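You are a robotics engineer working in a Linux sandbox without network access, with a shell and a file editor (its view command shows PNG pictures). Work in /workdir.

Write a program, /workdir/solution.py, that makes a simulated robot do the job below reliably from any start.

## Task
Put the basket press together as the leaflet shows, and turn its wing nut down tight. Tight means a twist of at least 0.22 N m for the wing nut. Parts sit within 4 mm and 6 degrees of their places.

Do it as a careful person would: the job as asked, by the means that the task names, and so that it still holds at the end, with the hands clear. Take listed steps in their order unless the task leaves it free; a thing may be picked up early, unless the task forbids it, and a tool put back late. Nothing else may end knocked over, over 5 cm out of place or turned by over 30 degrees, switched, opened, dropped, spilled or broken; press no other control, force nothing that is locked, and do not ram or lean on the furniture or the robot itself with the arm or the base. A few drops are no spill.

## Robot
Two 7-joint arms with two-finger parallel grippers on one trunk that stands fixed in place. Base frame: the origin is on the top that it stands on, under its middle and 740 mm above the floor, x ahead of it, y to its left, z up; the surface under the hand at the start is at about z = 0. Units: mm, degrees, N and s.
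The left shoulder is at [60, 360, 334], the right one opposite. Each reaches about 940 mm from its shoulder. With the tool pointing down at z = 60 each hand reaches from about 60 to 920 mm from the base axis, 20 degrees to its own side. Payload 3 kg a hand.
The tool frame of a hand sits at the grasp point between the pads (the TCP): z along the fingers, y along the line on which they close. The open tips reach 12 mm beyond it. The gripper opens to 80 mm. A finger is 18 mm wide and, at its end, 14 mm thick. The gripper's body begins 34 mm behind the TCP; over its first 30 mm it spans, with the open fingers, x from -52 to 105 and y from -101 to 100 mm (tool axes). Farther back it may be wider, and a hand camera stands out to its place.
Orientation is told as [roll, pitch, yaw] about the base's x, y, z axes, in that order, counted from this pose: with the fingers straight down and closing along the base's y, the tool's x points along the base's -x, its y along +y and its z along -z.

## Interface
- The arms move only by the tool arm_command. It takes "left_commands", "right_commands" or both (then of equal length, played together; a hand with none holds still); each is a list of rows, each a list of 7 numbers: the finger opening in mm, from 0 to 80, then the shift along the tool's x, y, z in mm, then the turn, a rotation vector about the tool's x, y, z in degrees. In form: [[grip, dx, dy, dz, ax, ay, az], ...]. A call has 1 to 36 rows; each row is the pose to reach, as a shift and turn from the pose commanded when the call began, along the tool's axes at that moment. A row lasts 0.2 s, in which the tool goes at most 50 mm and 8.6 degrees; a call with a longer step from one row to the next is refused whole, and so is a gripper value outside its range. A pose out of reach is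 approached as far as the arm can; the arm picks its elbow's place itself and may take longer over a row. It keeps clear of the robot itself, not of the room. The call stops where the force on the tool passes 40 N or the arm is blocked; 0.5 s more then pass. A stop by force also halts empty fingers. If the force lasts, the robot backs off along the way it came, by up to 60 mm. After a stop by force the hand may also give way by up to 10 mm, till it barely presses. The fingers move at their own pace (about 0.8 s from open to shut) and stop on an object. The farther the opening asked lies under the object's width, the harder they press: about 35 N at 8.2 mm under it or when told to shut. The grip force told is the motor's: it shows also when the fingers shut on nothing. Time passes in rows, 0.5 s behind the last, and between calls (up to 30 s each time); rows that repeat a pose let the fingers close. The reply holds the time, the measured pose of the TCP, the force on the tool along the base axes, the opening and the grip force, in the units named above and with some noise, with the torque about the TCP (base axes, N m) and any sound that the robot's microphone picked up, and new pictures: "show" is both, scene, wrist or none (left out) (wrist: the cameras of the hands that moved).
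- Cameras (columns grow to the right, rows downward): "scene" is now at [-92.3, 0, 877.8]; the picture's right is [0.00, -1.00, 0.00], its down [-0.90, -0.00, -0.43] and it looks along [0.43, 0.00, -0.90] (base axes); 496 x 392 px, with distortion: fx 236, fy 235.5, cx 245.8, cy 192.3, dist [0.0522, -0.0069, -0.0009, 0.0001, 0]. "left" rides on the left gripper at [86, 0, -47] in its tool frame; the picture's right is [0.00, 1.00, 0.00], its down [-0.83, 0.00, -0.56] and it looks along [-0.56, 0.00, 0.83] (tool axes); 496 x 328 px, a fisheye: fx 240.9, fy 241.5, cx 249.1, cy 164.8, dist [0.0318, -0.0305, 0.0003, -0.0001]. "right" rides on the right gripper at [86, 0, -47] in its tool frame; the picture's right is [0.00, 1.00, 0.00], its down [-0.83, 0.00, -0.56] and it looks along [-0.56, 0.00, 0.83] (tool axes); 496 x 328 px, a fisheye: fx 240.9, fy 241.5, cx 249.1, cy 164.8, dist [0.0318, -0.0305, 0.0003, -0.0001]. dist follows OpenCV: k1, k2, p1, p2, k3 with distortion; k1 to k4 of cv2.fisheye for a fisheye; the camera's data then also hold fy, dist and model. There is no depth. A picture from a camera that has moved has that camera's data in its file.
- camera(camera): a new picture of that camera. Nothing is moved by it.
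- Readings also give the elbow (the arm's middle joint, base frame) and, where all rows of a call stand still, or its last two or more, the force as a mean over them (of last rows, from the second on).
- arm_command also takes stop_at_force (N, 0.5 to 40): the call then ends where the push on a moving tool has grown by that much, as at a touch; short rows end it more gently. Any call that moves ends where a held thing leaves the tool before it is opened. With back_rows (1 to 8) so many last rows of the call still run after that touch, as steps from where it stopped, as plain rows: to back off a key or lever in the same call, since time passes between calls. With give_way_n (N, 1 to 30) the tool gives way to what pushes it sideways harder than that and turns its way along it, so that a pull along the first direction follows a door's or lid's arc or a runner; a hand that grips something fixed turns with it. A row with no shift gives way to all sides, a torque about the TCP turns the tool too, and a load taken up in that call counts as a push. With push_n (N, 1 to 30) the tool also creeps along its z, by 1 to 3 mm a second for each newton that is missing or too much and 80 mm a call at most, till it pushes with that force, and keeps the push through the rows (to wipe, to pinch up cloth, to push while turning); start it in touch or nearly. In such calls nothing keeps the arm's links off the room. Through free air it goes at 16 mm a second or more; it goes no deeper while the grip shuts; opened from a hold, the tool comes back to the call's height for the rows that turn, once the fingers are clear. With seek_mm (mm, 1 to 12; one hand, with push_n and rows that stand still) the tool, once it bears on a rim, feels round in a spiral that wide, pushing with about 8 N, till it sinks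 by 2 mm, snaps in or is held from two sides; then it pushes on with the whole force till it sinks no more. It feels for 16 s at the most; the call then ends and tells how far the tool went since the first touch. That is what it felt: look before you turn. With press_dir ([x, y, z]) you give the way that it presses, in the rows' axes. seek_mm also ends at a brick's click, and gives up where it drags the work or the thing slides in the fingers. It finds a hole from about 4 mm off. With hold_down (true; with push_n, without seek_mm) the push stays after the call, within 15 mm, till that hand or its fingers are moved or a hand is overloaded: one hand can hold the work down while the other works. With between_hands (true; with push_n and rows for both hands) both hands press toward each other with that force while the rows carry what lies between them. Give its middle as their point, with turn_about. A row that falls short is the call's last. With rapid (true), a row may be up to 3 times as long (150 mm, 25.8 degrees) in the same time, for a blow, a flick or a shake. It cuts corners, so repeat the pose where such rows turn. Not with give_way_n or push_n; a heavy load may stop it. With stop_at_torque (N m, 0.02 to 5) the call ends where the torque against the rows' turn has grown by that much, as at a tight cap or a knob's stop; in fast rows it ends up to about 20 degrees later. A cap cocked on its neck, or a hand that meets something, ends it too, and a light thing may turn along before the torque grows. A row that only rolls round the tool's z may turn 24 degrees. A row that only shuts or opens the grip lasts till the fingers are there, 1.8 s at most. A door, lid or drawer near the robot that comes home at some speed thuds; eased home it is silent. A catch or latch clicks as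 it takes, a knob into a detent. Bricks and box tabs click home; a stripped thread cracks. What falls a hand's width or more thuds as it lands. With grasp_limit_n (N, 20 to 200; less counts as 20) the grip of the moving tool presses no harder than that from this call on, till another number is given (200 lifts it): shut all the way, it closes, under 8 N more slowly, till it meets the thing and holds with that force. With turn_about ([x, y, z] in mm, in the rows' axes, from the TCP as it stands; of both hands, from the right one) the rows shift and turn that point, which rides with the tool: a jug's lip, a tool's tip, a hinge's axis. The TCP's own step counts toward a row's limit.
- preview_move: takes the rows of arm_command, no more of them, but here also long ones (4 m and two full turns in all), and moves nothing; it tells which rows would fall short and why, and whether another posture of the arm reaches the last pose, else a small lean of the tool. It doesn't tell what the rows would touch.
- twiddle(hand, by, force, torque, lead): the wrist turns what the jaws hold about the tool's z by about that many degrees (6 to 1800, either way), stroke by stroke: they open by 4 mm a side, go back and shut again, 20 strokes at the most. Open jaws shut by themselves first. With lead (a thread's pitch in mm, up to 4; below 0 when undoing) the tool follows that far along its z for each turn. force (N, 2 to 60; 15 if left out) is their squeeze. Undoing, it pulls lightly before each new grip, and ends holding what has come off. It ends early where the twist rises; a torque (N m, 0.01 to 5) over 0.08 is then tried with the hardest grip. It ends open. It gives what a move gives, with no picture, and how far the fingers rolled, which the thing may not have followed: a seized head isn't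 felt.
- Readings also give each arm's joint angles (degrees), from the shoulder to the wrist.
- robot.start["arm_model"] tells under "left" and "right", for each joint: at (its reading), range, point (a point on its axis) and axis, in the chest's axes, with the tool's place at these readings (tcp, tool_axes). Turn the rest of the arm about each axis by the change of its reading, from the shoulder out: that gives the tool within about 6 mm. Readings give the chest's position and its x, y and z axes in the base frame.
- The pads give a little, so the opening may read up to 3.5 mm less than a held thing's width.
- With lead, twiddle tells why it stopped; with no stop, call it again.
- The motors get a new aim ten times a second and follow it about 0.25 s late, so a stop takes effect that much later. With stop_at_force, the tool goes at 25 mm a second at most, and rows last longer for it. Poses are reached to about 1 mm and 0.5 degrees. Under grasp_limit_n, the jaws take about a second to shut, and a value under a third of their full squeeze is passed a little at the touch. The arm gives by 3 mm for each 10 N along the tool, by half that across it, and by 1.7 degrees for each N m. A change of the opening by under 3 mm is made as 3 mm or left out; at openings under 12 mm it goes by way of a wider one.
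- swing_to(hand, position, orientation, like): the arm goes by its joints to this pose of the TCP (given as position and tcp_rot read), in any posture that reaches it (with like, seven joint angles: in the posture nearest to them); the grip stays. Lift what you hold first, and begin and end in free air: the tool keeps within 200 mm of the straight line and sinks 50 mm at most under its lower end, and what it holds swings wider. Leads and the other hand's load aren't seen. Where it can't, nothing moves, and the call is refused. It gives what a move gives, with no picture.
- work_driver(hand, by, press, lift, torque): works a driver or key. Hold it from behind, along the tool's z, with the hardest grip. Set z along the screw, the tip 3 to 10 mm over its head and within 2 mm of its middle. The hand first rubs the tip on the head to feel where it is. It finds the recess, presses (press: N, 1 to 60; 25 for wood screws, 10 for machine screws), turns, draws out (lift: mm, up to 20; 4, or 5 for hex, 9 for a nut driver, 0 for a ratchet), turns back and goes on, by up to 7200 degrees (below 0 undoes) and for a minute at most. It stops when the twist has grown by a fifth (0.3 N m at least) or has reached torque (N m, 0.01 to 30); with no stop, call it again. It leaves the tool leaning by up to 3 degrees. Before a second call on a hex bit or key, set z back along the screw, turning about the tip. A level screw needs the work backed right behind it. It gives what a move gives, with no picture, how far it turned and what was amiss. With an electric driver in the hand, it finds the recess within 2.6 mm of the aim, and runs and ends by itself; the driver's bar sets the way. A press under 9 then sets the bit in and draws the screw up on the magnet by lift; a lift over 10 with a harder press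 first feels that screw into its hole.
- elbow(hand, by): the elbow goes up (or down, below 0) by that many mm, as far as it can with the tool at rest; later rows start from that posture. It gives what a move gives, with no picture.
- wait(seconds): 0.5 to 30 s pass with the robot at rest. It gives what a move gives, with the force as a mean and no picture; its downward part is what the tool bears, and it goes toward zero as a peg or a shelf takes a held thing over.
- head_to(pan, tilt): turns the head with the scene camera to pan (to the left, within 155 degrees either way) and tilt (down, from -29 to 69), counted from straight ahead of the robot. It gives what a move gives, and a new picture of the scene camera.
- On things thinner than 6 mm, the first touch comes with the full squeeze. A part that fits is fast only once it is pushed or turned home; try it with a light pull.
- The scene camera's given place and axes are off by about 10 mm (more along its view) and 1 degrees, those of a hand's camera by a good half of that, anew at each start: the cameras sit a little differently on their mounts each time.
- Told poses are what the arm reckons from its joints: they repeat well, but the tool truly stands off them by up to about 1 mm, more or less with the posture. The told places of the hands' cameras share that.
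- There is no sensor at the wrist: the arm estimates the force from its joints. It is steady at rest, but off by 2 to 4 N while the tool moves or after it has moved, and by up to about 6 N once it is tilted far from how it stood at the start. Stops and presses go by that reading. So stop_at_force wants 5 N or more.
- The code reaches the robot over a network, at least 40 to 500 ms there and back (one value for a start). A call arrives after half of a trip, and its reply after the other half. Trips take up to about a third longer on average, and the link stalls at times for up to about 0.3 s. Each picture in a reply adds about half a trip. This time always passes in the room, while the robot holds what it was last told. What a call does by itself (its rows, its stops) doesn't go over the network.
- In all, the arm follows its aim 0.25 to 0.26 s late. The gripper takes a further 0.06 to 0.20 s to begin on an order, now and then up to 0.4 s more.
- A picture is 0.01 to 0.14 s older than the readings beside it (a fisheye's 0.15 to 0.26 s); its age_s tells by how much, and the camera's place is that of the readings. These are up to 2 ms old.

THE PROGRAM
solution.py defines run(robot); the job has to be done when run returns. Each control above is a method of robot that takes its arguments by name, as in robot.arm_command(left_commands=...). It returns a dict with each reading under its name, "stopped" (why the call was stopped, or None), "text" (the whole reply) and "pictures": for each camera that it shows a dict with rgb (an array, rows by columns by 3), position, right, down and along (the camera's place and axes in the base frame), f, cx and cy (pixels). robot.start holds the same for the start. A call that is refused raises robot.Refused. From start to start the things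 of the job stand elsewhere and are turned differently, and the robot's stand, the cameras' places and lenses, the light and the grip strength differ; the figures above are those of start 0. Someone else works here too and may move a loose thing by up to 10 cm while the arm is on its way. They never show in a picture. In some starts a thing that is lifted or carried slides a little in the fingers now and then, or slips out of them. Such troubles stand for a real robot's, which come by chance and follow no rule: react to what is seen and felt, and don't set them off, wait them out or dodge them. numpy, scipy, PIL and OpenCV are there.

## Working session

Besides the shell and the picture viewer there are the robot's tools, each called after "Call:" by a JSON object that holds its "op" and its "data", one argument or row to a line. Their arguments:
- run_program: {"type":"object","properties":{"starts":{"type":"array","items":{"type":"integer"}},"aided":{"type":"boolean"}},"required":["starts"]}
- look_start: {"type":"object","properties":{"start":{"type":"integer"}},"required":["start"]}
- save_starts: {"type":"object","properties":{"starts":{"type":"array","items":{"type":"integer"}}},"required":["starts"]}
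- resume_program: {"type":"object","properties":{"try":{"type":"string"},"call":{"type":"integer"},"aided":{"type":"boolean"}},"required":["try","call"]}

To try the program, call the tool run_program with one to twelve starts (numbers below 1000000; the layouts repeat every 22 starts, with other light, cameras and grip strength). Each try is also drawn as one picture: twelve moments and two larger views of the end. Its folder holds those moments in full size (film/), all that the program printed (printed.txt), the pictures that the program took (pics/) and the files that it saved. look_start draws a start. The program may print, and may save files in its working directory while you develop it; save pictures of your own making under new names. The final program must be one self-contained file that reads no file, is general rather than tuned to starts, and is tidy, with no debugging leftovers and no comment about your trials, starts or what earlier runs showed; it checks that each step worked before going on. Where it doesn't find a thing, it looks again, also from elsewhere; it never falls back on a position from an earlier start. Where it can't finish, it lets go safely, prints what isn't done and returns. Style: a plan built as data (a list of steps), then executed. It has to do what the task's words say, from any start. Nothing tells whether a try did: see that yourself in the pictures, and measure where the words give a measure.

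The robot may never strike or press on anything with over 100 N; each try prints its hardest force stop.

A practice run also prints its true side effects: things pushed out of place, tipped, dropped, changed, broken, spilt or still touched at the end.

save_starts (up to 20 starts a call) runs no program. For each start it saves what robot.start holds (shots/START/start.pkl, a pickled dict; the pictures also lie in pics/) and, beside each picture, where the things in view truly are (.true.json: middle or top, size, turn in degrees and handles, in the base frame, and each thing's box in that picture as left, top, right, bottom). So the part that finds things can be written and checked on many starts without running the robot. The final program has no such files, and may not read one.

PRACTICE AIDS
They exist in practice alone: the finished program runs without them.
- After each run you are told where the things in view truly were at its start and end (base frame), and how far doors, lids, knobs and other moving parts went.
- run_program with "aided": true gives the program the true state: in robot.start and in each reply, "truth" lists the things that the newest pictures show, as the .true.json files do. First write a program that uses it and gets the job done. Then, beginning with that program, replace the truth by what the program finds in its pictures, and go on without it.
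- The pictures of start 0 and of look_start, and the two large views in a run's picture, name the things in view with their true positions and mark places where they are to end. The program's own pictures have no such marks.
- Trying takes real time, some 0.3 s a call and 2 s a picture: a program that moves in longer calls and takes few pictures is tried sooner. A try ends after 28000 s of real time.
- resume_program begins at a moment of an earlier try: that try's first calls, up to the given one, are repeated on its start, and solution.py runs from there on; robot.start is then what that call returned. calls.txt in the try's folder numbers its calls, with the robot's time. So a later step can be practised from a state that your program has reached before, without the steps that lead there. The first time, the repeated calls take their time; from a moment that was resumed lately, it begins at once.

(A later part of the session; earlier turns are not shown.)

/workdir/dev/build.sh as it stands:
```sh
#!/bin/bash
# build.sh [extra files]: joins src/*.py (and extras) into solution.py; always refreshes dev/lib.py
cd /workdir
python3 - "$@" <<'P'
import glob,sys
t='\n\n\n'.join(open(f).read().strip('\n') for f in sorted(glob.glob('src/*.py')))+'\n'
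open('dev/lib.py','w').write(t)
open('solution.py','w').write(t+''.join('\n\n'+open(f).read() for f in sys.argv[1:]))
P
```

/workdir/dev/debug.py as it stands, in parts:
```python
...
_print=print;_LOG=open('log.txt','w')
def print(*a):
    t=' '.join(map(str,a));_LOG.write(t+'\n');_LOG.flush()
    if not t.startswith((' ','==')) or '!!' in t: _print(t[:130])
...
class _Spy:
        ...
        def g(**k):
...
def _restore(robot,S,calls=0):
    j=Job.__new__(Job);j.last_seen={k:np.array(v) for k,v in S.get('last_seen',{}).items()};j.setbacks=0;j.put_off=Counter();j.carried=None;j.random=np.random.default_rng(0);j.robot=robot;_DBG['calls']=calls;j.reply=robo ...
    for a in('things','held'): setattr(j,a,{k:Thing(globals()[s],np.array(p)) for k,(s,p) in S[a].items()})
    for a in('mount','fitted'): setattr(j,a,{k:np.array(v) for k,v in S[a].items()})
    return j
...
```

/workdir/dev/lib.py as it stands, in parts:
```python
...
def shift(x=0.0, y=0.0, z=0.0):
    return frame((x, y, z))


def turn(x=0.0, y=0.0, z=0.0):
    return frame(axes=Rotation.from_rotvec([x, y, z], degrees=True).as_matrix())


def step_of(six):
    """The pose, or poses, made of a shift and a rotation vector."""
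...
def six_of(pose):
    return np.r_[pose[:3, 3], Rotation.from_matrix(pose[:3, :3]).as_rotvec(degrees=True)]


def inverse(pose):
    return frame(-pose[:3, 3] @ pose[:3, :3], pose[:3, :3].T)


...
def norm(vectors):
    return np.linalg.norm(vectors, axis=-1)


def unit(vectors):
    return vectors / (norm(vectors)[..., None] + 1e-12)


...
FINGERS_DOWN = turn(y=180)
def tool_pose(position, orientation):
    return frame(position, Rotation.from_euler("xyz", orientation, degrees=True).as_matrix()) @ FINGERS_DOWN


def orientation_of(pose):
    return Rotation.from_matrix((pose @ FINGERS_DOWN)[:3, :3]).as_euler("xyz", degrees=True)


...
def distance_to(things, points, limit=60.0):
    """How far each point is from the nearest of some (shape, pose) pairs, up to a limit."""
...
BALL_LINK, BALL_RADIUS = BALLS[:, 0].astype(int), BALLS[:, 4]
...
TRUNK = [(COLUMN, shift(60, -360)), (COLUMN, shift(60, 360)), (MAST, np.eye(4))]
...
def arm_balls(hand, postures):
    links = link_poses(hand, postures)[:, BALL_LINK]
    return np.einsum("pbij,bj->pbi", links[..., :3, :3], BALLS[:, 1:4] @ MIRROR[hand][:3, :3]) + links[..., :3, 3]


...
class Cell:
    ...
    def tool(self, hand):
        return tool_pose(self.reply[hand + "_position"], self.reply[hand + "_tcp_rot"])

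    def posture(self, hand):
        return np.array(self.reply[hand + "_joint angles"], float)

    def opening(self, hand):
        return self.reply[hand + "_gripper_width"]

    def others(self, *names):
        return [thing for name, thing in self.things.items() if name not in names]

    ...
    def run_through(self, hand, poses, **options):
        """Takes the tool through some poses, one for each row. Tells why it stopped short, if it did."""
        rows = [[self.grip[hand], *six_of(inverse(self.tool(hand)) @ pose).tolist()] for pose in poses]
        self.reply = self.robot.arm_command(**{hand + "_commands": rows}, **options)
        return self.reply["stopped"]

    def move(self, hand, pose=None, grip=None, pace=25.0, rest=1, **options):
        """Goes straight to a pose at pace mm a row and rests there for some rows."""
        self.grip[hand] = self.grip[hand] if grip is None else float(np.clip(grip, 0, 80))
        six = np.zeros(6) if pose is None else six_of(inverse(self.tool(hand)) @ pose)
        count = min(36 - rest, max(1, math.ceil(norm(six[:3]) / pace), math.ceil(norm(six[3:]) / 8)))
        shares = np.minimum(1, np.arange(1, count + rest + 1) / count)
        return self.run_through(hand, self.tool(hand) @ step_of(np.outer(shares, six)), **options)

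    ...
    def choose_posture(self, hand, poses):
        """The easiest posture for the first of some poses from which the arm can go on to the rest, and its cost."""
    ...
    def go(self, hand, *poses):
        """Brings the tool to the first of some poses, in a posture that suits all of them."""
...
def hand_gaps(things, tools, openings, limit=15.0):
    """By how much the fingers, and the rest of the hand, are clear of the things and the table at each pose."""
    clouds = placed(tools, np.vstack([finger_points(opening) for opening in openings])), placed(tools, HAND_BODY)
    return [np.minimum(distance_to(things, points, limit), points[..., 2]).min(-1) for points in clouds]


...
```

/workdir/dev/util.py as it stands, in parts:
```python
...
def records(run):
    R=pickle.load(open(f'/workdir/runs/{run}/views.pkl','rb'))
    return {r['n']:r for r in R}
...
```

```bash
cd /workdir/dev; cat > /tmp/a.py <<'E'
from util import *
R=records('022_start20')
last=None
for n,r in R.items():
    if r['tag']=='sight_nut':
        t=r['views'][0][2]
        if last is None or abs(t-last).max()>0: print(n,t[:3,3],orientation_of(t),r['views'][0][3])
        last=t
E
python3 /tmp/a.py 2>&1 | tail -20 || true; PYTHONPATH=$PYTHONPATH:/workdir/dev python3 /tmp/a.py; grep -v 'sight_nut' ../runs/022_start20/log.txt | sed -n '/== turn the wing/,$p' | cut -c1-200; sed -n 178,200p ../runs/022_start20/calls.txt | cut -c1-200
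```

```text
Traceback (most recent call last):
  File "/tmp/a.py", line 1, in <module>
    from util import *
ModuleNotFoundError: No module named 'util'
46 [238.7 -42.  217. ] [ 0.   0.1 99.9] 80.1
55 [238.7 -42.2 165.5] [ 0.1  0.1 99.9] 80.1
64 [239.  -42.5 163.1] [ 0.1 -0.2 -9.3] 72.0
73 [239.6 -42.9 162. ] [  0.1  -0.1 -10.2] 71.7
82 [240.2 -44.4 162. ] [  0.    0.2 -10. ] 72.6
91 [236.6 -45.2 160.3] [ 0.2  0.1 -9.8] 71.7
100 [232.  -39.6 158.3] [-0.2  0.2 -8.9] 72.0
109 [238.2 -37.5 158.5] [-0.  -0.3 -9.5] 72.3
118 [245.6 -48.5 162.8] [ -0.1  -0.1 -10.3] 72.0
== turn the wing nut down tight after call 166 clock 335.1
  #45 measure_press PRESS 0.86 at [238.3 -42.7   0.7] tilt 0.0 d [-0.5 -0.4  0.7 -0.   0.  -0.1] 
    c177 r {'stop_at_force': 10} p[238.7, -42.2, 165.5] f[-0.2, 0.2, 0.5] t[0.16, -0.09, 0.07] w80.1  
    c180 r {} p[238.4, -42.3, 163.6] f[3.2, 1.6, -0.7] t[0.05, 0.05, 0.02] w23.4  
    c181 r {'stop_at_torque': 0.45} p[238.8, -42.5, 163.1] f[4.7, -0.9, -0.1] t[0.27, -0.13, 0.17] w23.4  
    c185 r {} p[237.2, -42.4, 162.8] f[0.2, 2.5, -0.5] t[0.02, -0.05, -0.04] w23.4  
    c186 r {'stop_at_torque': 0.45} p[239.6, -42.9, 162.1] f[12.8, 3.9, -0.7] t[0.04, -0.06, 0.06] w23.4  
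    c190 r {} p[235.8, -42.2, 162.7] f[-0.2, 1.9, -0.6] t[0.2, -0.14, 0.16] w23.4  
    c191 r {'stop_at_torque': 0.45} p[240.2, -44.3, 162.2] f[16.6, -5.1, -1.0] t[0.06, -0.07, 0.05] w23.4  
    c195 r {} p[233.7, -43.0, 160.7] f[-1.0, -6.9, 0.6] t[0.25, -0.05, 0.03] w24.0  
  !!MOVED basket press [237.0, -32.0, 77.0] -170.0 -> [231.0, -34.0, 78.0] -173.0 by call 196
    c196 r {'stop_at_torque': 0.45} p[236.5, -44.1, 161.0] f[10.4, -9.1, 0.7] t[0.07, -0.27, 0.23] w24.0  
    c200 r {} p[234.9, -42.9, 159.5] f[-2.2, -12.2, 4.6] t[0.12, -0.08, 0.13] w24.0  
  !!MOVED basket press [231.0, -34.0, 78.0] -173.0 -> [233.0, -29.0, 77.0] -173.0 by call 201
    c201 r {'stop_at_torque': 0.45} p[231.9, -39.6, 158.3] f[-10.8, -2.4, -0.9] t[0.28, 0.11, 0.18] w24.0  
    c205 r {} p[242.0, -40.8, 159.5] f[0.8, 4.4, -0.3] t[-0.01, -0.07, -0.03] w23.4  
  !!MOVED basket press [233.0, -29.0, 77.0] -173.0 -> [244.0, -28.0, 77.0] -172.0 by call 206
    c206 r {'stop_at_torque': 0.45} p[238.3, -37.7, 158.8] f[-13.3, 12.5, -0.8] t[0.23, 0.12, 0.11] w23.1  
  moved basket press [244.0, -28.0, 77.0] -172.0 -> [244.0, -30.0, 79.0] -172.0 by call 210
    c210 r {} p[242.8, -42.2, 165.3] f[1.1, 13.1, -0.3] t[0.32, -0.19, 0.16] w22.8  
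  !!MOVED basket press [244.0, -30.0, 79.0] -172.0 -> [241.0, -38.0, 77.0] -174.0 by call 211
    c211 r {'stop_at_torque': 0.45} p[245.6, -48.5, 162.9] f[13.7, -6.6, 0.2] t[-0.01, -0.08, 0.29] w22.8  
Trouble when trying to turn the wing nut down tight: the nut on the spindle is not seen
  #127 inspect NUT 0.49 at [242.2 -48.3 156.7] tilt 0.2  err [ 0.2 -0.3 -0.3] true tilt 0
  plan nut (2.0, 'right', 'grip', 0, 'to', [238.0, -43.0, 162.0]) 0.6s
  #128 take NUT 0.55 at [242.5 -48.  156.3] tilt 0.1 d [-0.3 -0.3 -0.4  0.1  0.1 -0.2] err [ 0.5  0.  -0.7] true tilt 0
    c229 r {'stop_at_force': 8} p[242.7, -48.0, 157.7] f[0.1, 0.8, 0.4] t[0.11, -0.02, 0.31] w39.9  
    c230 r {} p[242.8, -47.8, 157.7] f[-0.2, 2.7, 1.3] t[0.21, -0.09, 0.11] w24.0  
  !!MOVED basket press [241.0, -38.0, 77.0] -174.0 -> [241.0, -38.0, 107.0] -174.0 by call 231
  #129 check_hold NUT 0.69 at [242.5 -48.3 186.6] tilt 0.3 d [-0.2  0.  -0.1 -0.1 -0.2 -0.4] err [ 0.5 -0.3 -1.4] true tilt 0
  !!MOVED basket press [241.0, -38.0, 107.0] -174.0 -> [241.0, -38.0, 127.0] -174.0 by call 233
  !!MOVED basket press [241.0, -38.0, 127.0] -174.0 -> [248.0, -42.0, 130.0] 97.0 by call 234
  #130 check_hold NUT 0.63 at [237.9 -43.4 208.8] tilt 0.6 d [ 0.1 -0.1 -0.  -0.   0.1  0.1] err [-0.1 -0.4 -1.2] true tilt 0
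  #131 sees_press PRESS 0.25 at [236.6 -37.6   1.1] tilt 0.1 d [-0.9  5.3  1.1 -0.1  0.  -0.5] 
  !!MOVED basket press [248.0, -42.0, 130.0] 97.0 -> [337.0, -80.0, 84.0] 142.0 by call 236
    STOPPED swing_to stopped (right hand): the force on the tool passed its limit at 51 N (the readings are from after the stop); the commanded pose is now the measured one
Trouble when trying to turn the wing nut down tight: stopped (right hand): the force on the tool passed its limit at 51 N (the readings are from after the stop); the commanded pose is now the measured
  #132 locate NUT 0.21 at [ 379.3 -129.9   32.1] tilt 81.4  err [  48.3  -47.9 -132.9] true tilt 4
     others [([400, -91, 28], 0.21), ([363, -138, 16], 0.18)]
FAILED ValueError('cannot convert float NaN to integer')
   ['_go:1612', 'carry_out:1471', 'turn_down:1420', 'fit:1369', 'locate:1185', 'sightings:1548', 'sightings:587', 'search:570', 'support:538', 'edges_of:407', 'outline:185', 'contour:144', 'line:104']
== end after call 252 clock 561.0
real 1212s cpu 141s calls 252
178 355.2 s camera
179 359.4 s arm_command
180 360.9 s arm_command
181 369.1 s arm_command
182 371.2 s arm_command
183 371.4 s camera
184 375.5 s arm_command
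185 376.9 s arm_command
186 390.3 s arm_command
187 392.2 s arm_command
188 392.4 s camera
189 396.5 s arm_command
190 398.0 s arm_command
191 405.9 s arm_command
192 407.8 s arm_command
193 408.0 s camera
194 412.1 s arm_command
195 413.6 s arm_command
196 423.9 s arm_command
197 426.4 s arm_command
198 426.6 s camera
199 430.7 s arm_command
200 432.2 s arm_command
```

```bash
cd /workdir; for s in 9 0 17; do echo "--- $s"; sed -n '/== put the wing nut/,$p' runs/022_start$s/log.txt | cut -c1-200 | head -20; done; echo --- 3;  sed -n '/== find the fittings/,$p' runs/022_start3/log.txt | cut -c1-200 | head -30
```

```text
--- 9
== put the wing nut on the spindle after call 150 clock 307.9
  REFUSED swing_to it found no way there; nothing moved from None to [13.0, 2.0, 47.0, 171.0, -28.0, 57.0, -4.0] [177.0, -264.0, 77.0]
  REFUSED swing_to it found no way there; nothing moved from [15.6, -34.0, 5.0, 155.8, 10.3, 66.0, 17.1] to [13.0, 2.0, 47.0, 171.0, -28.0, 57.0, -4.0] [177.0, -264.0, 77.0]
  REFUSED swing_to it found no way there; nothing moved from [5.7, -8.3, 13.6, 148.4, -8.1, 16.6, -25.7] to [13.0, 2.0, 47.0, 171.0, -28.0, 57.0, -4.0] [177.0, -264.0, 77.0]
  REFUSED swing_to it found no way there; nothing moved from [11.1, 3.4, 12.6, 157.8, -18.2, 57.7, -37.5] to [13.0, 2.0, 47.0, 171.0, -28.0, 57.0, -4.0] [177.0, -264.0, 77.0]
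  REFUSED swing_to it found no way there; nothing moved from [7.7, 8.4, 28.5, 137.2, -10.4, 88.6, -41.6] to [13.0, 2.0, 47.0, 171.0, -28.0, 57.0, -4.0] [177.0, -264.0, 77.0]
  REFUSED swing_to it found no way there; nothing moved from [-5.6, -11.7, 25.7, 130.9, -13.1, 69.0, -28.7] to [13.0, 2.0, 47.0, 171.0, -28.0, 57.0, -4.0] [177.0, -264.0, 77.0]
  #41 inspect NUT 0.71 at [ 176.7 -329.1   11.3] tilt 0.6  err [-0.3 -1.1 -2.7] true tilt 0
  plan nut None 0.3s
  plan nut (6.2, 'right', 'grip', 321, 'to', [420.0, -360.0, 24.0]) 2.2s
  #42 take NUT 0.70 at [ 177.  -328.1   13.3] tilt 0.1 d [ 1.   0.2 -0.2  0.1 -0.  -0. ] err [-0.  -0.1 -0.7] true tilt 0
  KEY 168 right hand out of reach, approached as far as the arm can row 5 (row 5: the arm would meet the robot's body; short by 3.0 mm and 0.0 degrees)
    c168 r {'stop_at_force': 8} p[195.6, -333.2, 38.5] f[1.3, 1.2, 0.0] t[0.26, 0.0, 0.32] w73.6  OUT OF REACH
Trouble when trying to put the wing nut on the spindle: the fingers do not get hold of the nut
  REFUSED swing_to it found no way there; nothing moved from None to [49.0, 0.0, 12.0, 171.0, -26.0, 57.0, -5.0] [177.0, -264.0, 80.0]
  REFUSED swing_to it found no way there; nothing moved from [-2.6, -29.2, 25.4, 153.8, -34.2, 89.6, -5.0] to [49.0, 0.0, 12.0, 171.0, -26.0, 57.0, -5.0] [177.0, -264.0, 80.0]
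  REFUSED swing_to it found no way there; nothing moved from [-1.7, -0.2, 27.9, 146.3, -17.6, 62.9, -11.1] to [49.0, 0.0, 12.0, 171.0, -26.0, 57.0, -5.0] [177.0, -264.0, 80.0]
  REFUSED swing_to it found no way there; nothing moved from [14.1, -13.9, 6.5, 158.8, -16.6, 71.9, -9.8] to [49.0, 0.0, 12.0, 171.0, -26.0, 57.0, -5.0] [177.0, -264.0, 80.0]
  REFUSED swing_to it found no way there; nothing moved from [5.7, -14.0, -2.6, 154.5, 5.6, 78.3, -27.4] to [49.0, 0.0, 12.0, 171.0, -26.0, 57.0, -5.0] [177.0, -264.0, 80.0]
  REFUSED swing_to it found no way there; nothing moved from [-8.9, -26.5, -15.4, 159.7, 5.6, 45.2, -43.1] to [49.0, 0.0, 12.0, 171.0, -26.0, 57.0, -5.0] [177.0, -264.0, 80.0]
--- 0
== put the wing nut on the spindle after call 145 clock 351.6
  #40 inspect NUT 0.67 at [ 180.8 -391.9   22.9] tilt 0.5  err [-0.2 -0.9 -1.1] true tilt 0
  plan nut (4.9, 'right', 'grip', 15, 'to', [274.0, -17.0, 161.0]) 1.1s
  #41 take NUT 0.80 at [ 180.7 -392.    23.2] tilt 0.1 d [-0.1  0.1 -0.3  0.1  0.   0.2] err [-0.3 -1.  -0.8] true tilt 0
  KEY 156 right hand out of reach, approached as far as the arm can row 9 (row 9: the arm would meet the robot's body; short by 3.0 mm and 0.0 degrees)
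    c156 r {'stop_at_force': 8} p[192.4, -389.6, 40.0] f[0.6, 0.8, -0.2] t[-0.06, -0.12, 0.09] w73.5  OUT OF REACH
Trouble when trying to put the wing nut on the spindle: the fingers do not get hold of the nut
  REFUSED swing_to it found no way there; nothing moved from [34.2, -28.4, -34.6, 172.7, -41.1, 68.5, 13.5] to [50.0, -56.0, -83.0, 174.0, -59.0, 80.0, 36.0] [218.0, -392.0, 108.0]
  REFUSED swing_to it found no way there; nothing moved from [19.8, -36.6, -45.9, 149.7, -32.3, 112.7, -17.2] to [50.0, -56.0, -83.0, 174.0, -59.0, 80.0, 36.0] [218.0, -392.0, 108.0]
  REFUSED swing_to it found no way there; nothing moved from [22.3, -39.4, -34.0, 140.0, -52.3, 90.1, -10.7] to [50.0, -56.0, -83.0, 174.0, -59.0, 80.0, 36.0] [218.0, -392.0, 108.0]
  REFUSED swing_to it found no way there; nothing moved from [58.0, -32.5, -71.5, 148.8, -50.7, 93.8, -7.7] to [50.0, -56.0, -83.0, 174.0, -59.0, 80.0, 36.0] [218.0, -392.0, 108.0]
  REFUSED swing_to it found no way there; nothing moved from [48.8, -46.7, -43.1, 159.1, -35.9, 71.1, 30.4] to [50.0, -56.0, -83.0, 174.0, -59.0, 80.0, 36.0] [218.0, -392.0, 108.0]
  REFUSED swing_to it found no way there; nothing moved from [25.2, -52.1, -29.6, 173.8, -58.2, 85.2, 18.9] to [50.0, -56.0, -83.0, 174.0, -59.0, 80.0, 36.0] [218.0, -392.0, 108.0]
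  #42 inspect NUT 0.68 at [ 180.9 -392.2   22.7] tilt 0.7  err [-0.1 -1.2 -1.3] true tilt 0
  plan nut (4.9, 'right', 'grip', 15, 'to', [274.0, -17.0, 161.0]) 1.1s
  #43 take NUT 0.83 at [ 180.7 -392.2   23.1] tilt 0.1 d [ 0.1  0.2 -0.4  0.1 -0.   0. ] err [-0.3 -1.2 -0.9] true tilt 0
  KEY 179 right hand out of reach, approached as far as the arm can row 10 (row 10: the arm would meet the robot's body; short by 6.0 mm and 0.0 degrees)
    c179 r {'stop_at_force': 8} p[191.9, -389.8, 39.1] f[0.1, -0.9, -0.2] t[0.02, -0.1, 0.06] w73.5  OUT OF REACH
Trouble when trying to put the wing nut on the spindle: the fingers do not get hold of the nut
  REFUSED swing_to it found no way there; nothing moved from [31.1, -28.8, -31.8, 172.8, -41.2, 68.2, 13.3] to [50.0, -56.0, -83.0, 174.0, -59.0, 80.0, 36.0] [218.0, -392.0, 108.0]
--- 17
== put the wing nut on the spindle after call 143 clock 297.9
  REFUSED swing_to it found no way there; nothing moved from None to [15.0, -1.0, 15.0, 172.0, -26.0, 56.0, -5.0] [203.0, -340.0, 81.0]
  REFUSED swing_to it found no way there; nothing moved from [-14.1, -1.4, -14.8, 165.0, 9.9, 74.5, -37.0] to [15.0, -1.0, 15.0, 172.0, -26.0, 56.0, -5.0] [203.0, -340.0, 81.0]
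  REFUSED swing_to it found no way there; nothing moved from [4.4, -1.8, 2.9, 150.3, 10.8, 28.4, -50.3] to [15.0, -1.0, 15.0, 172.0, -26.0, 56.0, -5.0] [203.0, -340.0, 81.0]
  REFUSED swing_to it found no way there; nothing moved from [36.7, -4.7, 13.6, 173.9, -10.2, 49.1, -16.5] to [15.0, -1.0, 15.0, 172.0, -26.0, 56.0, -5.0] [203.0, -340.0, 81.0]
  REFUSED swing_to it found no way there; nothing moved from [46.4, 9.6, -16.3, 155.9, -0.8, 65.6, -18.8] to [15.0, -1.0, 15.0, 172.0, -26.0, 56.0, -5.0] [203.0, -340.0, 81.0]
  REFUSED swing_to it found no way there; nothing moved from [43.7, 2.3, -15.6, 130.0, 6.2, 56.7, 0.3] to [15.0, -1.0, 15.0, 172.0, -26.0, 56.0, -5.0] [203.0, -340.0, 81.0]
  #38 inspect NUT 0.73 at [ 170.3 -397.4   11.7] tilt 0.4  err [-1.7 -0.4 -2.3] true tilt 0
  plan nut (6.4, 'right', 'grip', 15, 'to', [295.0, -22.0, 161.0]) 1.3s
  #39 take NUT 0.69 at [ 170.1 -396.6   13.4] tilt 0.3 d [ 0.8  0.2 -0.1  0.3  0.  -0.1] err [-1.9  0.4 -0.6] true tilt 0
  KEY 160 right hand out of reach, approached as far as the arm can row 6 (row 6: the arm would meet the robot's body; short by 4.0 mm and 0.0 degrees)
    c160 r {'stop_at_force': 8} p[188.5, -397.5, 36.4] f[-0.6, 1.5, -1.6] t[-0.09, 0.03, 0.17] w74.0  OUT OF REACH
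Trouble when trying to put the wing nut on the spindle: the fingers do not get hold of the nut
  REFUSED swing_to it found no way there; nothing moved from None to [15.0, -1.0, 15.0, 173.0, -27.0, 56.0, -5.0] [203.0, -341.0, 81.0]
  REFUSED swing_to it found no way there; nothing moved from [-8.0, 12.0, 1.5, 145.8, 7.5, 37.3, -23.7] to [15.0, -1.0, 15.0, 173.0, -27.0, 56.0, -5.0] [203.0, -341.0, 81.0]
  REFUSED swing_to it found no way there; nothing moved from [-7.6, -19.8, 16.6, 151.9, -2.2, 72.4, -28.4] to [15.0, -1.0, 15.0, 173.0, -27.0, 56.0, -5.0] [203.0, -341.0, 81.0]
  REFUSED swing_to it found no way there; nothing moved from [33.8, -31.2, 25.9, 161.2, 21.5, 81.0, -27.2] to [15.0, -1.0, 15.0, 173.0, -27.0, 56.0, -5.0] [203.0, -341.0, 81.0]
  REFUSED swing_to it found no way there; nothing moved from [-28.9, -33.0, 31.9, 173.0, 12.0, 69.8, -39.3] to [15.0, -1.0, 15.0, 173.0, -27.0, 56.0, -5.0] [203.0, -341.0, 81.0]
  REFUSED swing_to it found no way there; nothing moved from [-13.8, 20.0, 31.8, 130.2, 2.3, 74.5, -16.0] to [15.0, -1.0, 15.0, 173.0, -27.0, 56.0, -5.0] [203.0, -341.0, 81.0]
  #40 inspect NUT 0.70 at [ 170.  -397.    13.1] tilt 1.1  err [-2.  -0.  -0.9] true tilt 0
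--- 3
== find the fittings after call 47 clock 99.7
  #9 look_over BOARD 0.71 at [ 340.1 -398.8   -0.7] tilt 0.0  
     others [([329, -158, 0], 0.29)]
  #10 find_fittings GLASS 0.57 at [ 312.4 -683.9   -1.8] tilt 0.0  
     others [([311, -803, -2], 0.49), ([150, -719, 0], 0.26)]
  #11 find_fittings HOLDER 0.62 at [ 228.4 -643.8    0.9] tilt 0.0  
     others [([228, -766, -2], 0.59), ([400, -332, -3], 0.3)]
  #12 find_fittings PLATE 0.87 at [ 240.1 -396.6    6.9] tilt 179.1  err [  0.1   0.4 -18.1] true tilt 0
  #13 find_fittings COLLAR 0.56 at [ 389.7 -447.9   14.2] tilt 9.3  err [ 0.7  1.1 -0.8] true tilt 0
  #14 find_fittings NUT 0.63 at [ 166.5 -495.7    9.8] tilt 3.8  err [-0.5  0.3 -4.2] true tilt 0
  #15 find_fittings HOOP 0.87 at [ 400.  -327.9   15.5] tilt 0.9  err [ 0.   1.1 -1.5] true tilt 0
     others [([141, -13, 31], 0.07), ([458, -23, 30], 0.06)]
  #16 find_fittings BLOCK 0.54 at [ 455.  -498.    43.6] tilt 0.6  err [ 0.   1.  -1.4] true tilt 0
     others [([227, -607, 31], 0.39), ([396, -324, 21], 0.33)]
== put the plate on the spindle after call 59 clock 117.7
  #17 inspect PLATE 0.82 at [ 240.  -396.8    8.1] tilt 179.5  err [ -0.    0.2 -16.9] true tilt 0
  plan plate None 0.0s
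  plan plate None 0.4s
  plan plate None 0.4s
  plan plate None 0.3s
  plan plate None 0.4s
Trouble when trying to put the plate on the spindle: there is no way to take the plate
  REFUSED swing_to it found no way there; nothing moved from None to [25.0, -3.0, 13.0, 174.0, -46.0, 55.0, -10.0] [240.0, -331.0, 87.0]
  REFUSED swing_to it found no way there; nothing moved from [-6.6, -25.3, -21.7, 163.4, -9.6, 81.7, 9.8] to [25.0, -3.0, 13.0, 174.0, -46.0, 55.0, -10.0] [240.0, -331.0, 87.0]
  REFUSED swing_to it found no way there; nothing moved from [7.1, -12.5, 2.3, 154.5, -24.3, 70.1, -14.6] to [25.0, -3.0, 13.0, 174.0, -46.0, 55.0, -10.0] [240.0, -331.0, 87.0]
  REFUSED swing_to it found no way there; nothing moved from [-18.4, -20.9, 18.3, 151.9, -14.5, 58.2, 6.7] to [25.0, -3.0, 13.0, 174.0, -46.0, 55.0, -10.0] [240.0, -331.0, 87.0]
  REFUSED swing_to it found no way there; nothing moved from [9.4, 6.1, 13.1, 150.2, -29.0, 70.5, -2.0] to [25.0, -3.0, 13.0, 174.0, -46.0, 55.0, -10.0] [240.0, -331.0, 87.0]
  REFUSED swing_to it found no way there; nothing moved from [-11.8, -12.7, -2.0, 140.9, -9.7, 58.3, -48.9] to [25.0, -3.0, 13.0, 174.0, -46.0, 55.0, -10.0] [240.0, -331.0, 87.0]
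  #18 inspect PLATE 0.83 at [ 239.8 -396.7    8. ] tilt 179.4  err [ -0.2   0.3 -17. ] true tilt 0
  plan plate None 0.0s
```

```bash
cd /workdir; cat > dev/x2.py <<'E'
def run(robot):
    def show(tag,r): _print(tag,r['right_position'],r['right_tcp_rot'],r['right_force'],r['right_gripper_width'])
    show('start',robot.start)
    r=robot.arm_command(right_commands=[[72,0,0,0,0,0,0]]);show('open',r);_print(r['text'][:1500])
    r=robot.wait(seconds=1);show('wait',r)
    r=robot.arm_command(right_commands=[[72,0,0,0,0,0,0]]*2);show('still',r)
    r=robot.arm_command(right_commands=[[72,0,0,0,0,0,-10*k] for k in range(1,10)]);show('turn',r)
    r=robot.arm_command(right_commands=[[72,0,0,0,0,0,-10*k] for k in range(1,10)]);show('turn',r)
    r=robot.arm_command(right_commands=[[72,0,0,-20*k,0,0,0] for k in range(1,6)]);show('up',r)
    T=tool_pose(r['right_position'],r['right_tcp_rot'])
    for P in ([shift(300,-360,200)@FINGERS_DOWN,shift(300,-360,60)@FINGERS_DOWN,shift(100,-360,60)@FINGERS_DOWN],
              [shift(300,-360,200)@FINGERS_DOWN,shift(300,-360,60)@turn(y=45)@FINGERS_DOWN,shift(100,-360,60)@turn(y=45)@FINGERS_DOWN],
              [shift(300,-360,200)@FINGERS_DOWN,shift(300,-360,60)@turn(y=45)@FINGERS_DOWN,shift(190,-360,60)@turn(y=45)@FINGERS_DOWN],
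              [shift(300,-360,200)@FINGERS_DOWN]):
        t=_tm.time();p=robot.preview_move(right_commands=[[72,*six_of(inverse(T)@q).tolist()] for q in P]);_print(_tm.time()-t,{k:v for k,v in p.items() if k not in('pictures','truth')})
E
dev/build.sh dev/debug.py dev/x2.py
cat > /tmp/a.py <<'E'
from util import *
def pairs(q,h='right'):
    b=arm_balls(h,np.array(q,float))[0];out=[]
    for i in range(len(b)):
        for j in range(len(b)):
            if BALL_LINK[i]-BALL_LINK[j]>=3 and BALL_LINK[j]<=1: out.append((norm(b[i]-b[j])-BALL_RADIUS[i]-BALL_RADIUS[j],f'{i}(L{BALL_LINK[i]})-{j}(L{BALL_LINK[j]})'))
        if BALL_LINK[i]>=2: out.append((distance_to(TRUNK,b[i][None],200.)[0]-BALL_RADIUS[i],f'{i}(L{BALL_LINK[i]})-trunk'))
    return [(round(float(a)),n) for a,n in sorted(out)[:4]]
for q in ([13,2,47,171,-28,57,-4],[49,0,12,171,-26,57,-5],[50,-56,-83,174,-59,80,36],[15,-1,15,172,-26,56,-5],[25,-3,13,174,-46,55,-10]): print('no',q,pairs(q))
for q in ([34.2,-28.4,-34.6,172.7,-41.1,68.5,13.5],[25.2,-52.1,-29.6,173.8,-58.2,85.2,18.9],[36.7,-4.7,13.6,173.9,-10.2,49.1,-16.5],[-28.9,-33,31.9,173,12,69.8,-39.3],[4.4,-1.8,2.9,150.3,10.8,28.4,-50.3],[5.7,-8.3,13.6,148.4,-8.1,16.6,-25.7]): print('ok',q,pairs(q))
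E
cd dev; PYTHONPATH=$PYTHONPATH:/workdir/dev python3 /tmp/a.py
```

```text
no [13, 2, 47, 171, -28, 57, -4] [(8, '35(L6)-trunk'), (30, '16(L4)-2(L1)'), (32, '36(L6)-trunk'), (38, '17(L4)-2(L1)')]
no [49, 0, 12, 171, -26, 57, -5] [(12, '35(L6)-trunk'), (36, '36(L6)-trunk'), (46, '27(L6)-trunk'), (58, '34(L6)-trunk')]
no [50, -56, -83, 174, -59, 80, 36] [(-19, '16(L4)-0(L0)'), (-5, '17(L4)-0(L0)'), (1, '15(L4)-0(L0)'), (29, '16(L4)-1(L0)')]
no [15, -1, 15, 172, -26, 56, -5] [(43, '27(L6)-trunk'), (52, '35(L6)-trunk'), (58, '16(L4)-2(L1)'), (61, '25(L6)-trunk')]
no [25, -3, 13, 174, -46, 55, -10] [(24, '16(L4)-2(L1)'), (32, '35(L6)-trunk'), (37, '15(L4)-3(L1)'), (39, '17(L4)-2(L1)')]
ok [34.2, -28.4, -34.6, 172.7, -41.1, 68.5, 13.5] [(57, '14(L4)-4(L1)'), (59, '25(L6)-0(L0)'), (65, '25(L6)-1(L0)'), (66, '14(L4)-5(L1)')]
ok [25.2, -52.1, -29.6, 173.8, -58.2, 85.2, 18.9] [(39, '25(L6)-0(L0)'), (43, '14(L4)-4(L1)'), (43, '15(L4)-3(L1)'), (47, '16(L4)-0(L0)')]
ok [36.7, -4.7, 13.6, 173.9, -10.2, 49.1, -16.5] [(27, '35(L6)-trunk'), (45, '36(L6)-trunk'), (51, '27(L6)-trunk'), (55, '25(L6)-trunk')]
ok [-28.9, -33, 31.9, 173, 12, 69.8, -39.3] [(66, '13(L4)-5(L1)'), (67, '25(L6)-trunk'), (71, '13(L4)-4(L1)'), (75, '25(L6)-1(L0)')]
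ok [4.4, -1.8, 2.9, 150.3, 10.8, 28.4, -50.3] [(122, '13(L4)-5(L1)'), (136, '13(L4)-4(L1)'), (140, '6(L2)-trunk'), (142, '12(L3)-trunk')]
ok [5.7, -8.3, 13.6, 148.4, -8.1, 16.6, -25.7] [(126, '13(L4)-5(L1)'), (140, '6(L2)-trunk'), (141, '13(L4)-4(L1)'), (142, '12(L3)-trunk')]
```

Call:
{"op": "resume_program", "data": {
  "try": "022_start20",
  "call": 191,
  "aided": true
}}

```text
start 20: the program ran to its end; ended at 418 s after 10 calls; force stops 0; side effects: none; picture: runs/023_start20/film.png
truly, at the start (base frame, mm): basket press middle [237.0, -32.0, 77.0], turned -170.0 degrees; oak stave middle [430.0, 317.0, 53.0], turned -90.0 degrees; oak stave middle [430.0, 259.0, 53.0], turned -90.0 degrees; oak stave middle [430.0, 201.0, 53.0], turned -90.0 degrees; oak stave middle [430.0, 143.0, 53.0], turned -90.0 degrees; oak stave middle [310.0, 317.0, 53.0], turned -90.0 degrees; oak stave middle [310.0, 259.0, 53.0], turned -90.0 degrees; oak stave middle [310.0, 201.0, 53.0], turned -90.0 degrees; oak stave middle [310.0, 143.0, 53.0], turned -90.0 degrees; pressing plate middle [213.0, -260.0, 25.0], turned -59.0 degrees; steel hoop middle [385.0, -246.0, 17.0], turned 175.0 degrees; pressing block middle [369.0, -389.0, 45.0], turned -7.0 degrees; brass collar middle [392.0, -474.0, 15.0], turned -82.0 degrees; wing nut middle [196.0, -430.0, 24.0], turned -124.0 degrees; press leaflet middle [605.0, -48.0, 133.0], turned -91.0 degrees; fittings board middle [308.0, -357.0, 5.0], turned -92.0 degrees
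truly, at the end (base frame, mm): basket press middle [236.0, -33.0, 77.0], turned -171.0 degrees; oak stave middle [430.0, 317.0, 53.0], turned -90.0 degrees; oak stave middle [430.0, 259.0, 53.0], turned -90.0 degrees; oak stave middle [430.0, 201.0, 53.0], turned -90.0 degrees; oak stave middle [430.0, 143.0, 53.0], turned -90.0 degrees; oak stave middle [310.0, 317.0, 53.0], turned -90.0 degrees; oak stave middle [310.0, 259.0, 53.0], turned -90.0 degrees; oak stave middle [310.0, 201.0, 53.0], turned -90.0 degrees; oak stave middle [310.0, 143.0, 53.0], turned -90.0 degrees; pressing plate middle [238.0, -43.0, 45.0], turned -36.0 degrees; steel hoop middle [385.0, -246.0, 17.0], turned 175.0 degrees; pressing block middle [238.0, -43.0, 95.0], turned 47.0 degrees; brass collar middle [238.0, -44.0, 135.0], turned -28.0 degrees; wing nut middle [238.0, -44.0, 160.0], turned 170.0 degrees; stave board middle [340.0, 230.0, 12.0], turned -90.0 degrees; press leaflet middle [605.0, -48.0, 133.0], turned -91.0 degrees
.9, 0.9, -1.2]
right_mean force: [1.02, 0.99, -1.11]
right_ft_torque: [-0.03, 0.06, 0.04]
right_gripper_width: 72.6
right_grasp_force: 0.1
right_joint angles: [28.3, -14.8, 35.4, 162.1, 17.0, 31.2, 58.3]
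right_elbow: [22.9, -325.1, 657.1]
right joints allow a turn about the tool's z of: [90.0, -280.0]
chest position: [-0.1, -0.1, 334.0]
chest axes: [[1.0, 0.0, 0.0], [0.0, 1.0, 0.0], [0.0, 0.0, 1.0]]
head pan, tilt: [-12.0, 66.2]
wait [240.1, -44.2, 161.9] [0.0, 0.2, -10.0] [0.9, 1.0, -1.2] 72.6
still [240.1, -44.2, 161.9] [0.0, 0.2, -10.0] [0.9, 0.9, -1.2] 72.6
turn [235.7, -42.7, 162.1] [0.1, 0.1, 80.4] [0.7, -1.0, -0.4] 72.6
turn [235.8, -42.8, 162.0] [0.1, -0.4, 170.7] [-0.2, 0.7, -0.2] 72.6
up [236.2, -42.7, 262.9] [0.1, -0.4, 170.5] [-0.1, 0.7, -0.6] 72.6
0.5250701904296875 {'stopped': None, 'text': "right hand would fall short: row 1, 2, 3 (row 1: the arm would meet the robot's body; short by 86.0 mm and 45.0 degrees; no clear posture reaches the last pose from here)", 'right hand would fall short': "row 1, 2, 3 (row 1: the arm would meet the robot's body; short by 86.0 mm and 45.0 degrees; no clear posture reaches the last pose from here)"}
0.8567988872528076 {'stopped': None, 'text': "right hand would fall short: row 1, 2, 3 (row 1: the arm would meet the robot's body; short by 86.0 mm and 45.0 degrees; no clear posture reaches the last pose from here)", 'right hand would fall short': "row 1, 2, 3 (row 1: the arm would meet the robot's body; short by 86.0 mm and 45.0 degrees; no clear posture reaches the last pose from here)"}
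0.6738283634185791 {'stopped': None, 'text': "right hand would fall short: row 1, 2, 3 (row 1: the arm would meet the robot's body; short by 86.0 mm and 45.0 degrees; another posture of the arm reaches the last pose)", 'right hand would fall short': "row 1, 2, 3 (row 1: the arm would meet the robot's body; short by 86.0 mm and 45.0 degrees; another posture of the arm reaches the last pose)"}
0.49661731719970703 {'stopped': None, 'text': "right hand would fall short: row 1 (row 1: the arm would meet the robot's body; short by 86.0 mm and 45.0 degrees; no clear posture reaches the last pose from here; it does with the tool turned by [-11.0, 11.0, 0.0] degrees about the base axes)", 'right hand would fall short': "row 1 (row 1: the arm would meet the robot's body; short by 86.0 mm and 45.0 degrees; no clear posture reaches the last pose from here; it does with the tool turned by [-11.0, 11.0, 0.0] degrees about the base axes)"}
```

```bash
cd /workdir; ls runs/022_start5/state_*; python3 - <<'E'
S=open('/workdir/runs/022_start5/state_166.txt').read()
open('/workdir/dev/x2.py','w').write('_S='+S+'''
def run(robot):
    j=_restore(robot,_S,166);rng=np.random.default_rng(1);D=[];h='right';t0=_tm.time()
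    def ok(P): return min(g.min() for g in hand_gaps(j.others(),np.array(P),[80]))>4 and all(p[2,2]<-0.45 for p in P)
    def outw(T):
        return unit(np.r_[T[:2,3]-(60,-360),0])
    while _tm.time()-t0<900:
        az=rng.uniform(-55,55);r=rng.uniform(170,230)
        T=shift(60,-360)@turn(z=az)@shift(r,0,rng.uniform(40,110))@turn(z=rng.uniform(-70,70))@turn(y=rng.uniform(0,60))@turn(z=rng.uniform(0,360))@FINGERS_DOWN
        if not ok([T]) or j.choose_posture(h,[T])[1]>8: continue
        try:
            if D:
                j.move(h,shift(*(outw(j.tool(h))*50+(0,0,30)))@j.tool(h))
            j.go(h,T);j.move(h,grip=float(rng.choice([80,40,40])),rest=0)
        except (Trouble,robot.Refused) as e: continue
        for k in range(7):
            T=j.tool(h)
            for _ in range(50):
                A=shift(*(outw(T)*(30 if k else 0)))@T
                B=shift(*(outw(T)*10+rng.normal(size=3)*(5,15,15)))@A@turn(*(rng.normal(size=3)*(12,12,25)))
                C=shift(*(-outw(B)*100))@B
                if ok([A,B,C,shift(*(-outw(B)*50))@B]) and B[2,3]<120: break
            else: break
            P=[T@step_of(six_of(inverse(T)@A)*s) for s in (.5,1)]
            n=max(2,int(norm(six_of(inverse(A)@B)[3:])/8)+1)
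            P+=[A@step_of(six_of(inverse(A)@B)*s) for s in np.linspace(0,1,n+1)[1:]]+[B@step_of(six_of(inverse(B)@C)*s) for s in np.linspace(0,1,5)[1:]]
            j.run_through(h,P)
            msg=[v for q,v in j.reply.items() if 'out of reach' in q]
            D.append(dict(q=j.posture(h),T=j.tool(h),w=j.opening(h),msg=msg,stopped=j.reply['stopped'],n=len(P)))
            if j.reply['stopped']: _print(j.reply['stopped']);break
        _pk.dump(D,open('probe.pkl','wb'))
    _print(len(D))
''')
E
dev/build.sh dev/debug.py dev/x2.py
```

```text
runs/022_start5/state_0.txt
runs/022_start5/state_111.txt
runs/022_start5/state_13.txt
runs/022_start5/state_138.txt
runs/022_start5/state_166.txt
runs/022_start5/state_256.txt
runs/022_start5/state_26.txt
runs/022_start5/state_34.txt
runs/022_start5/state_46.txt
runs/022_start5/state_58.txt
runs/022_start5/state_84.txt
```

Call:
{"op": "resume_program", "data": {
  "try": "022_start5",
  "call": 166,
  "aided": true
}}

```text
start 5: the program ran to its end; ended at 1368 s after 480 calls; force stops 0; side effects: none; picture: runs/024_start5/film.png
truly, at the start (base frame, mm): basket press middle [323.0, 9.0, 77.0], turned 118.0 degrees; oak stave middle [433.0, 377.0, 53.0], turned -88.0 degrees; oak stave middle [435.0, 319.0, 53.0], turned -88.0 degrees; oak stave middle [438.0, 261.0, 53.0], turned -88.0 degrees; oak stave middle [440.0, 203.0, 53.0], turned -88.0 degrees; oak stave middle [313.0, 373.0, 53.0], turned -88.0 degrees; oak stave middle [315.0, 315.0, 53.0], turned -88.0 degrees; oak stave middle [318.0, 257.0, 53.0], turned -88.0 degrees; oak stave middle [320.0, 199.0, 53.0], turned -88.0 degrees; pressing plate middle [250.0, -409.0, 25.0], turned 5.0 degrees; steel hoop middle [411.0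, -227.0, 17.0], turned 123.0 degrees; pressing block middle [465.0, -404.0, 45.0], turned 147.0 degrees; brass collar middle [393.0, -366.0, 15.0], turned 104.0 degrees; wing nut middle [163.0, -225.0, 14.0], turned -151.0 degrees; press leaflet middle [616.0, 8.0, 133.0], turned -90.0 degrees; fittings board middle [332.0, -304.0, 5.0], turned -93.0 degrees
truly, at the end (base frame, mm): basket press middle [323.0, 9.0, 77.0], turned 118.0 degrees; oak stave middle [433.0, 377.0, 53.0], turned -88.0 degrees; oak stave middle [435.0, 319.0, 53.0], turned -88.0 degrees; oak stave middle [438.0, 261.0, 53.0], turned -88.0 degrees; oak stave middle [440.0, 203.0, 53.0], turned -88.0 degrees; oak stave middle [313.0, 373.0, 53.0], turned -88.0 degrees; oak stave middle [315.0, 315.0, 53.0], turned -88.0 degrees; oak stave middle [318.0, 257.0, 53.0], turned -88.0 degrees; oak stave middle [320.0, 199.0, 53.0], turned -88.0 degrees; pressing plate middle [313.0, 5.0, 45.0], turned 18.0 degrees; steel hoop middle [412.0, -227.0, 17.0], turned 123.0 degrees; pressing block middle [313.0, 5.0, 95.0], turned -140.0 degrees; brass collar middle [314.0, 4.0, 135.0], turned 161.0 degrees; wing nut middle [314.0, 4.0, 162.0], turned 118.0 degrees; fittings board middle [332.0, -304.0, 5.0], turned -93.0 degrees; glass board middle [270.0, -620.0, 5.0], turned -90.0 degrees
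stopped in row 7 (right hand): the arm was blocked (arm near the robot's body); the commanded pose is now the measured one
142
```

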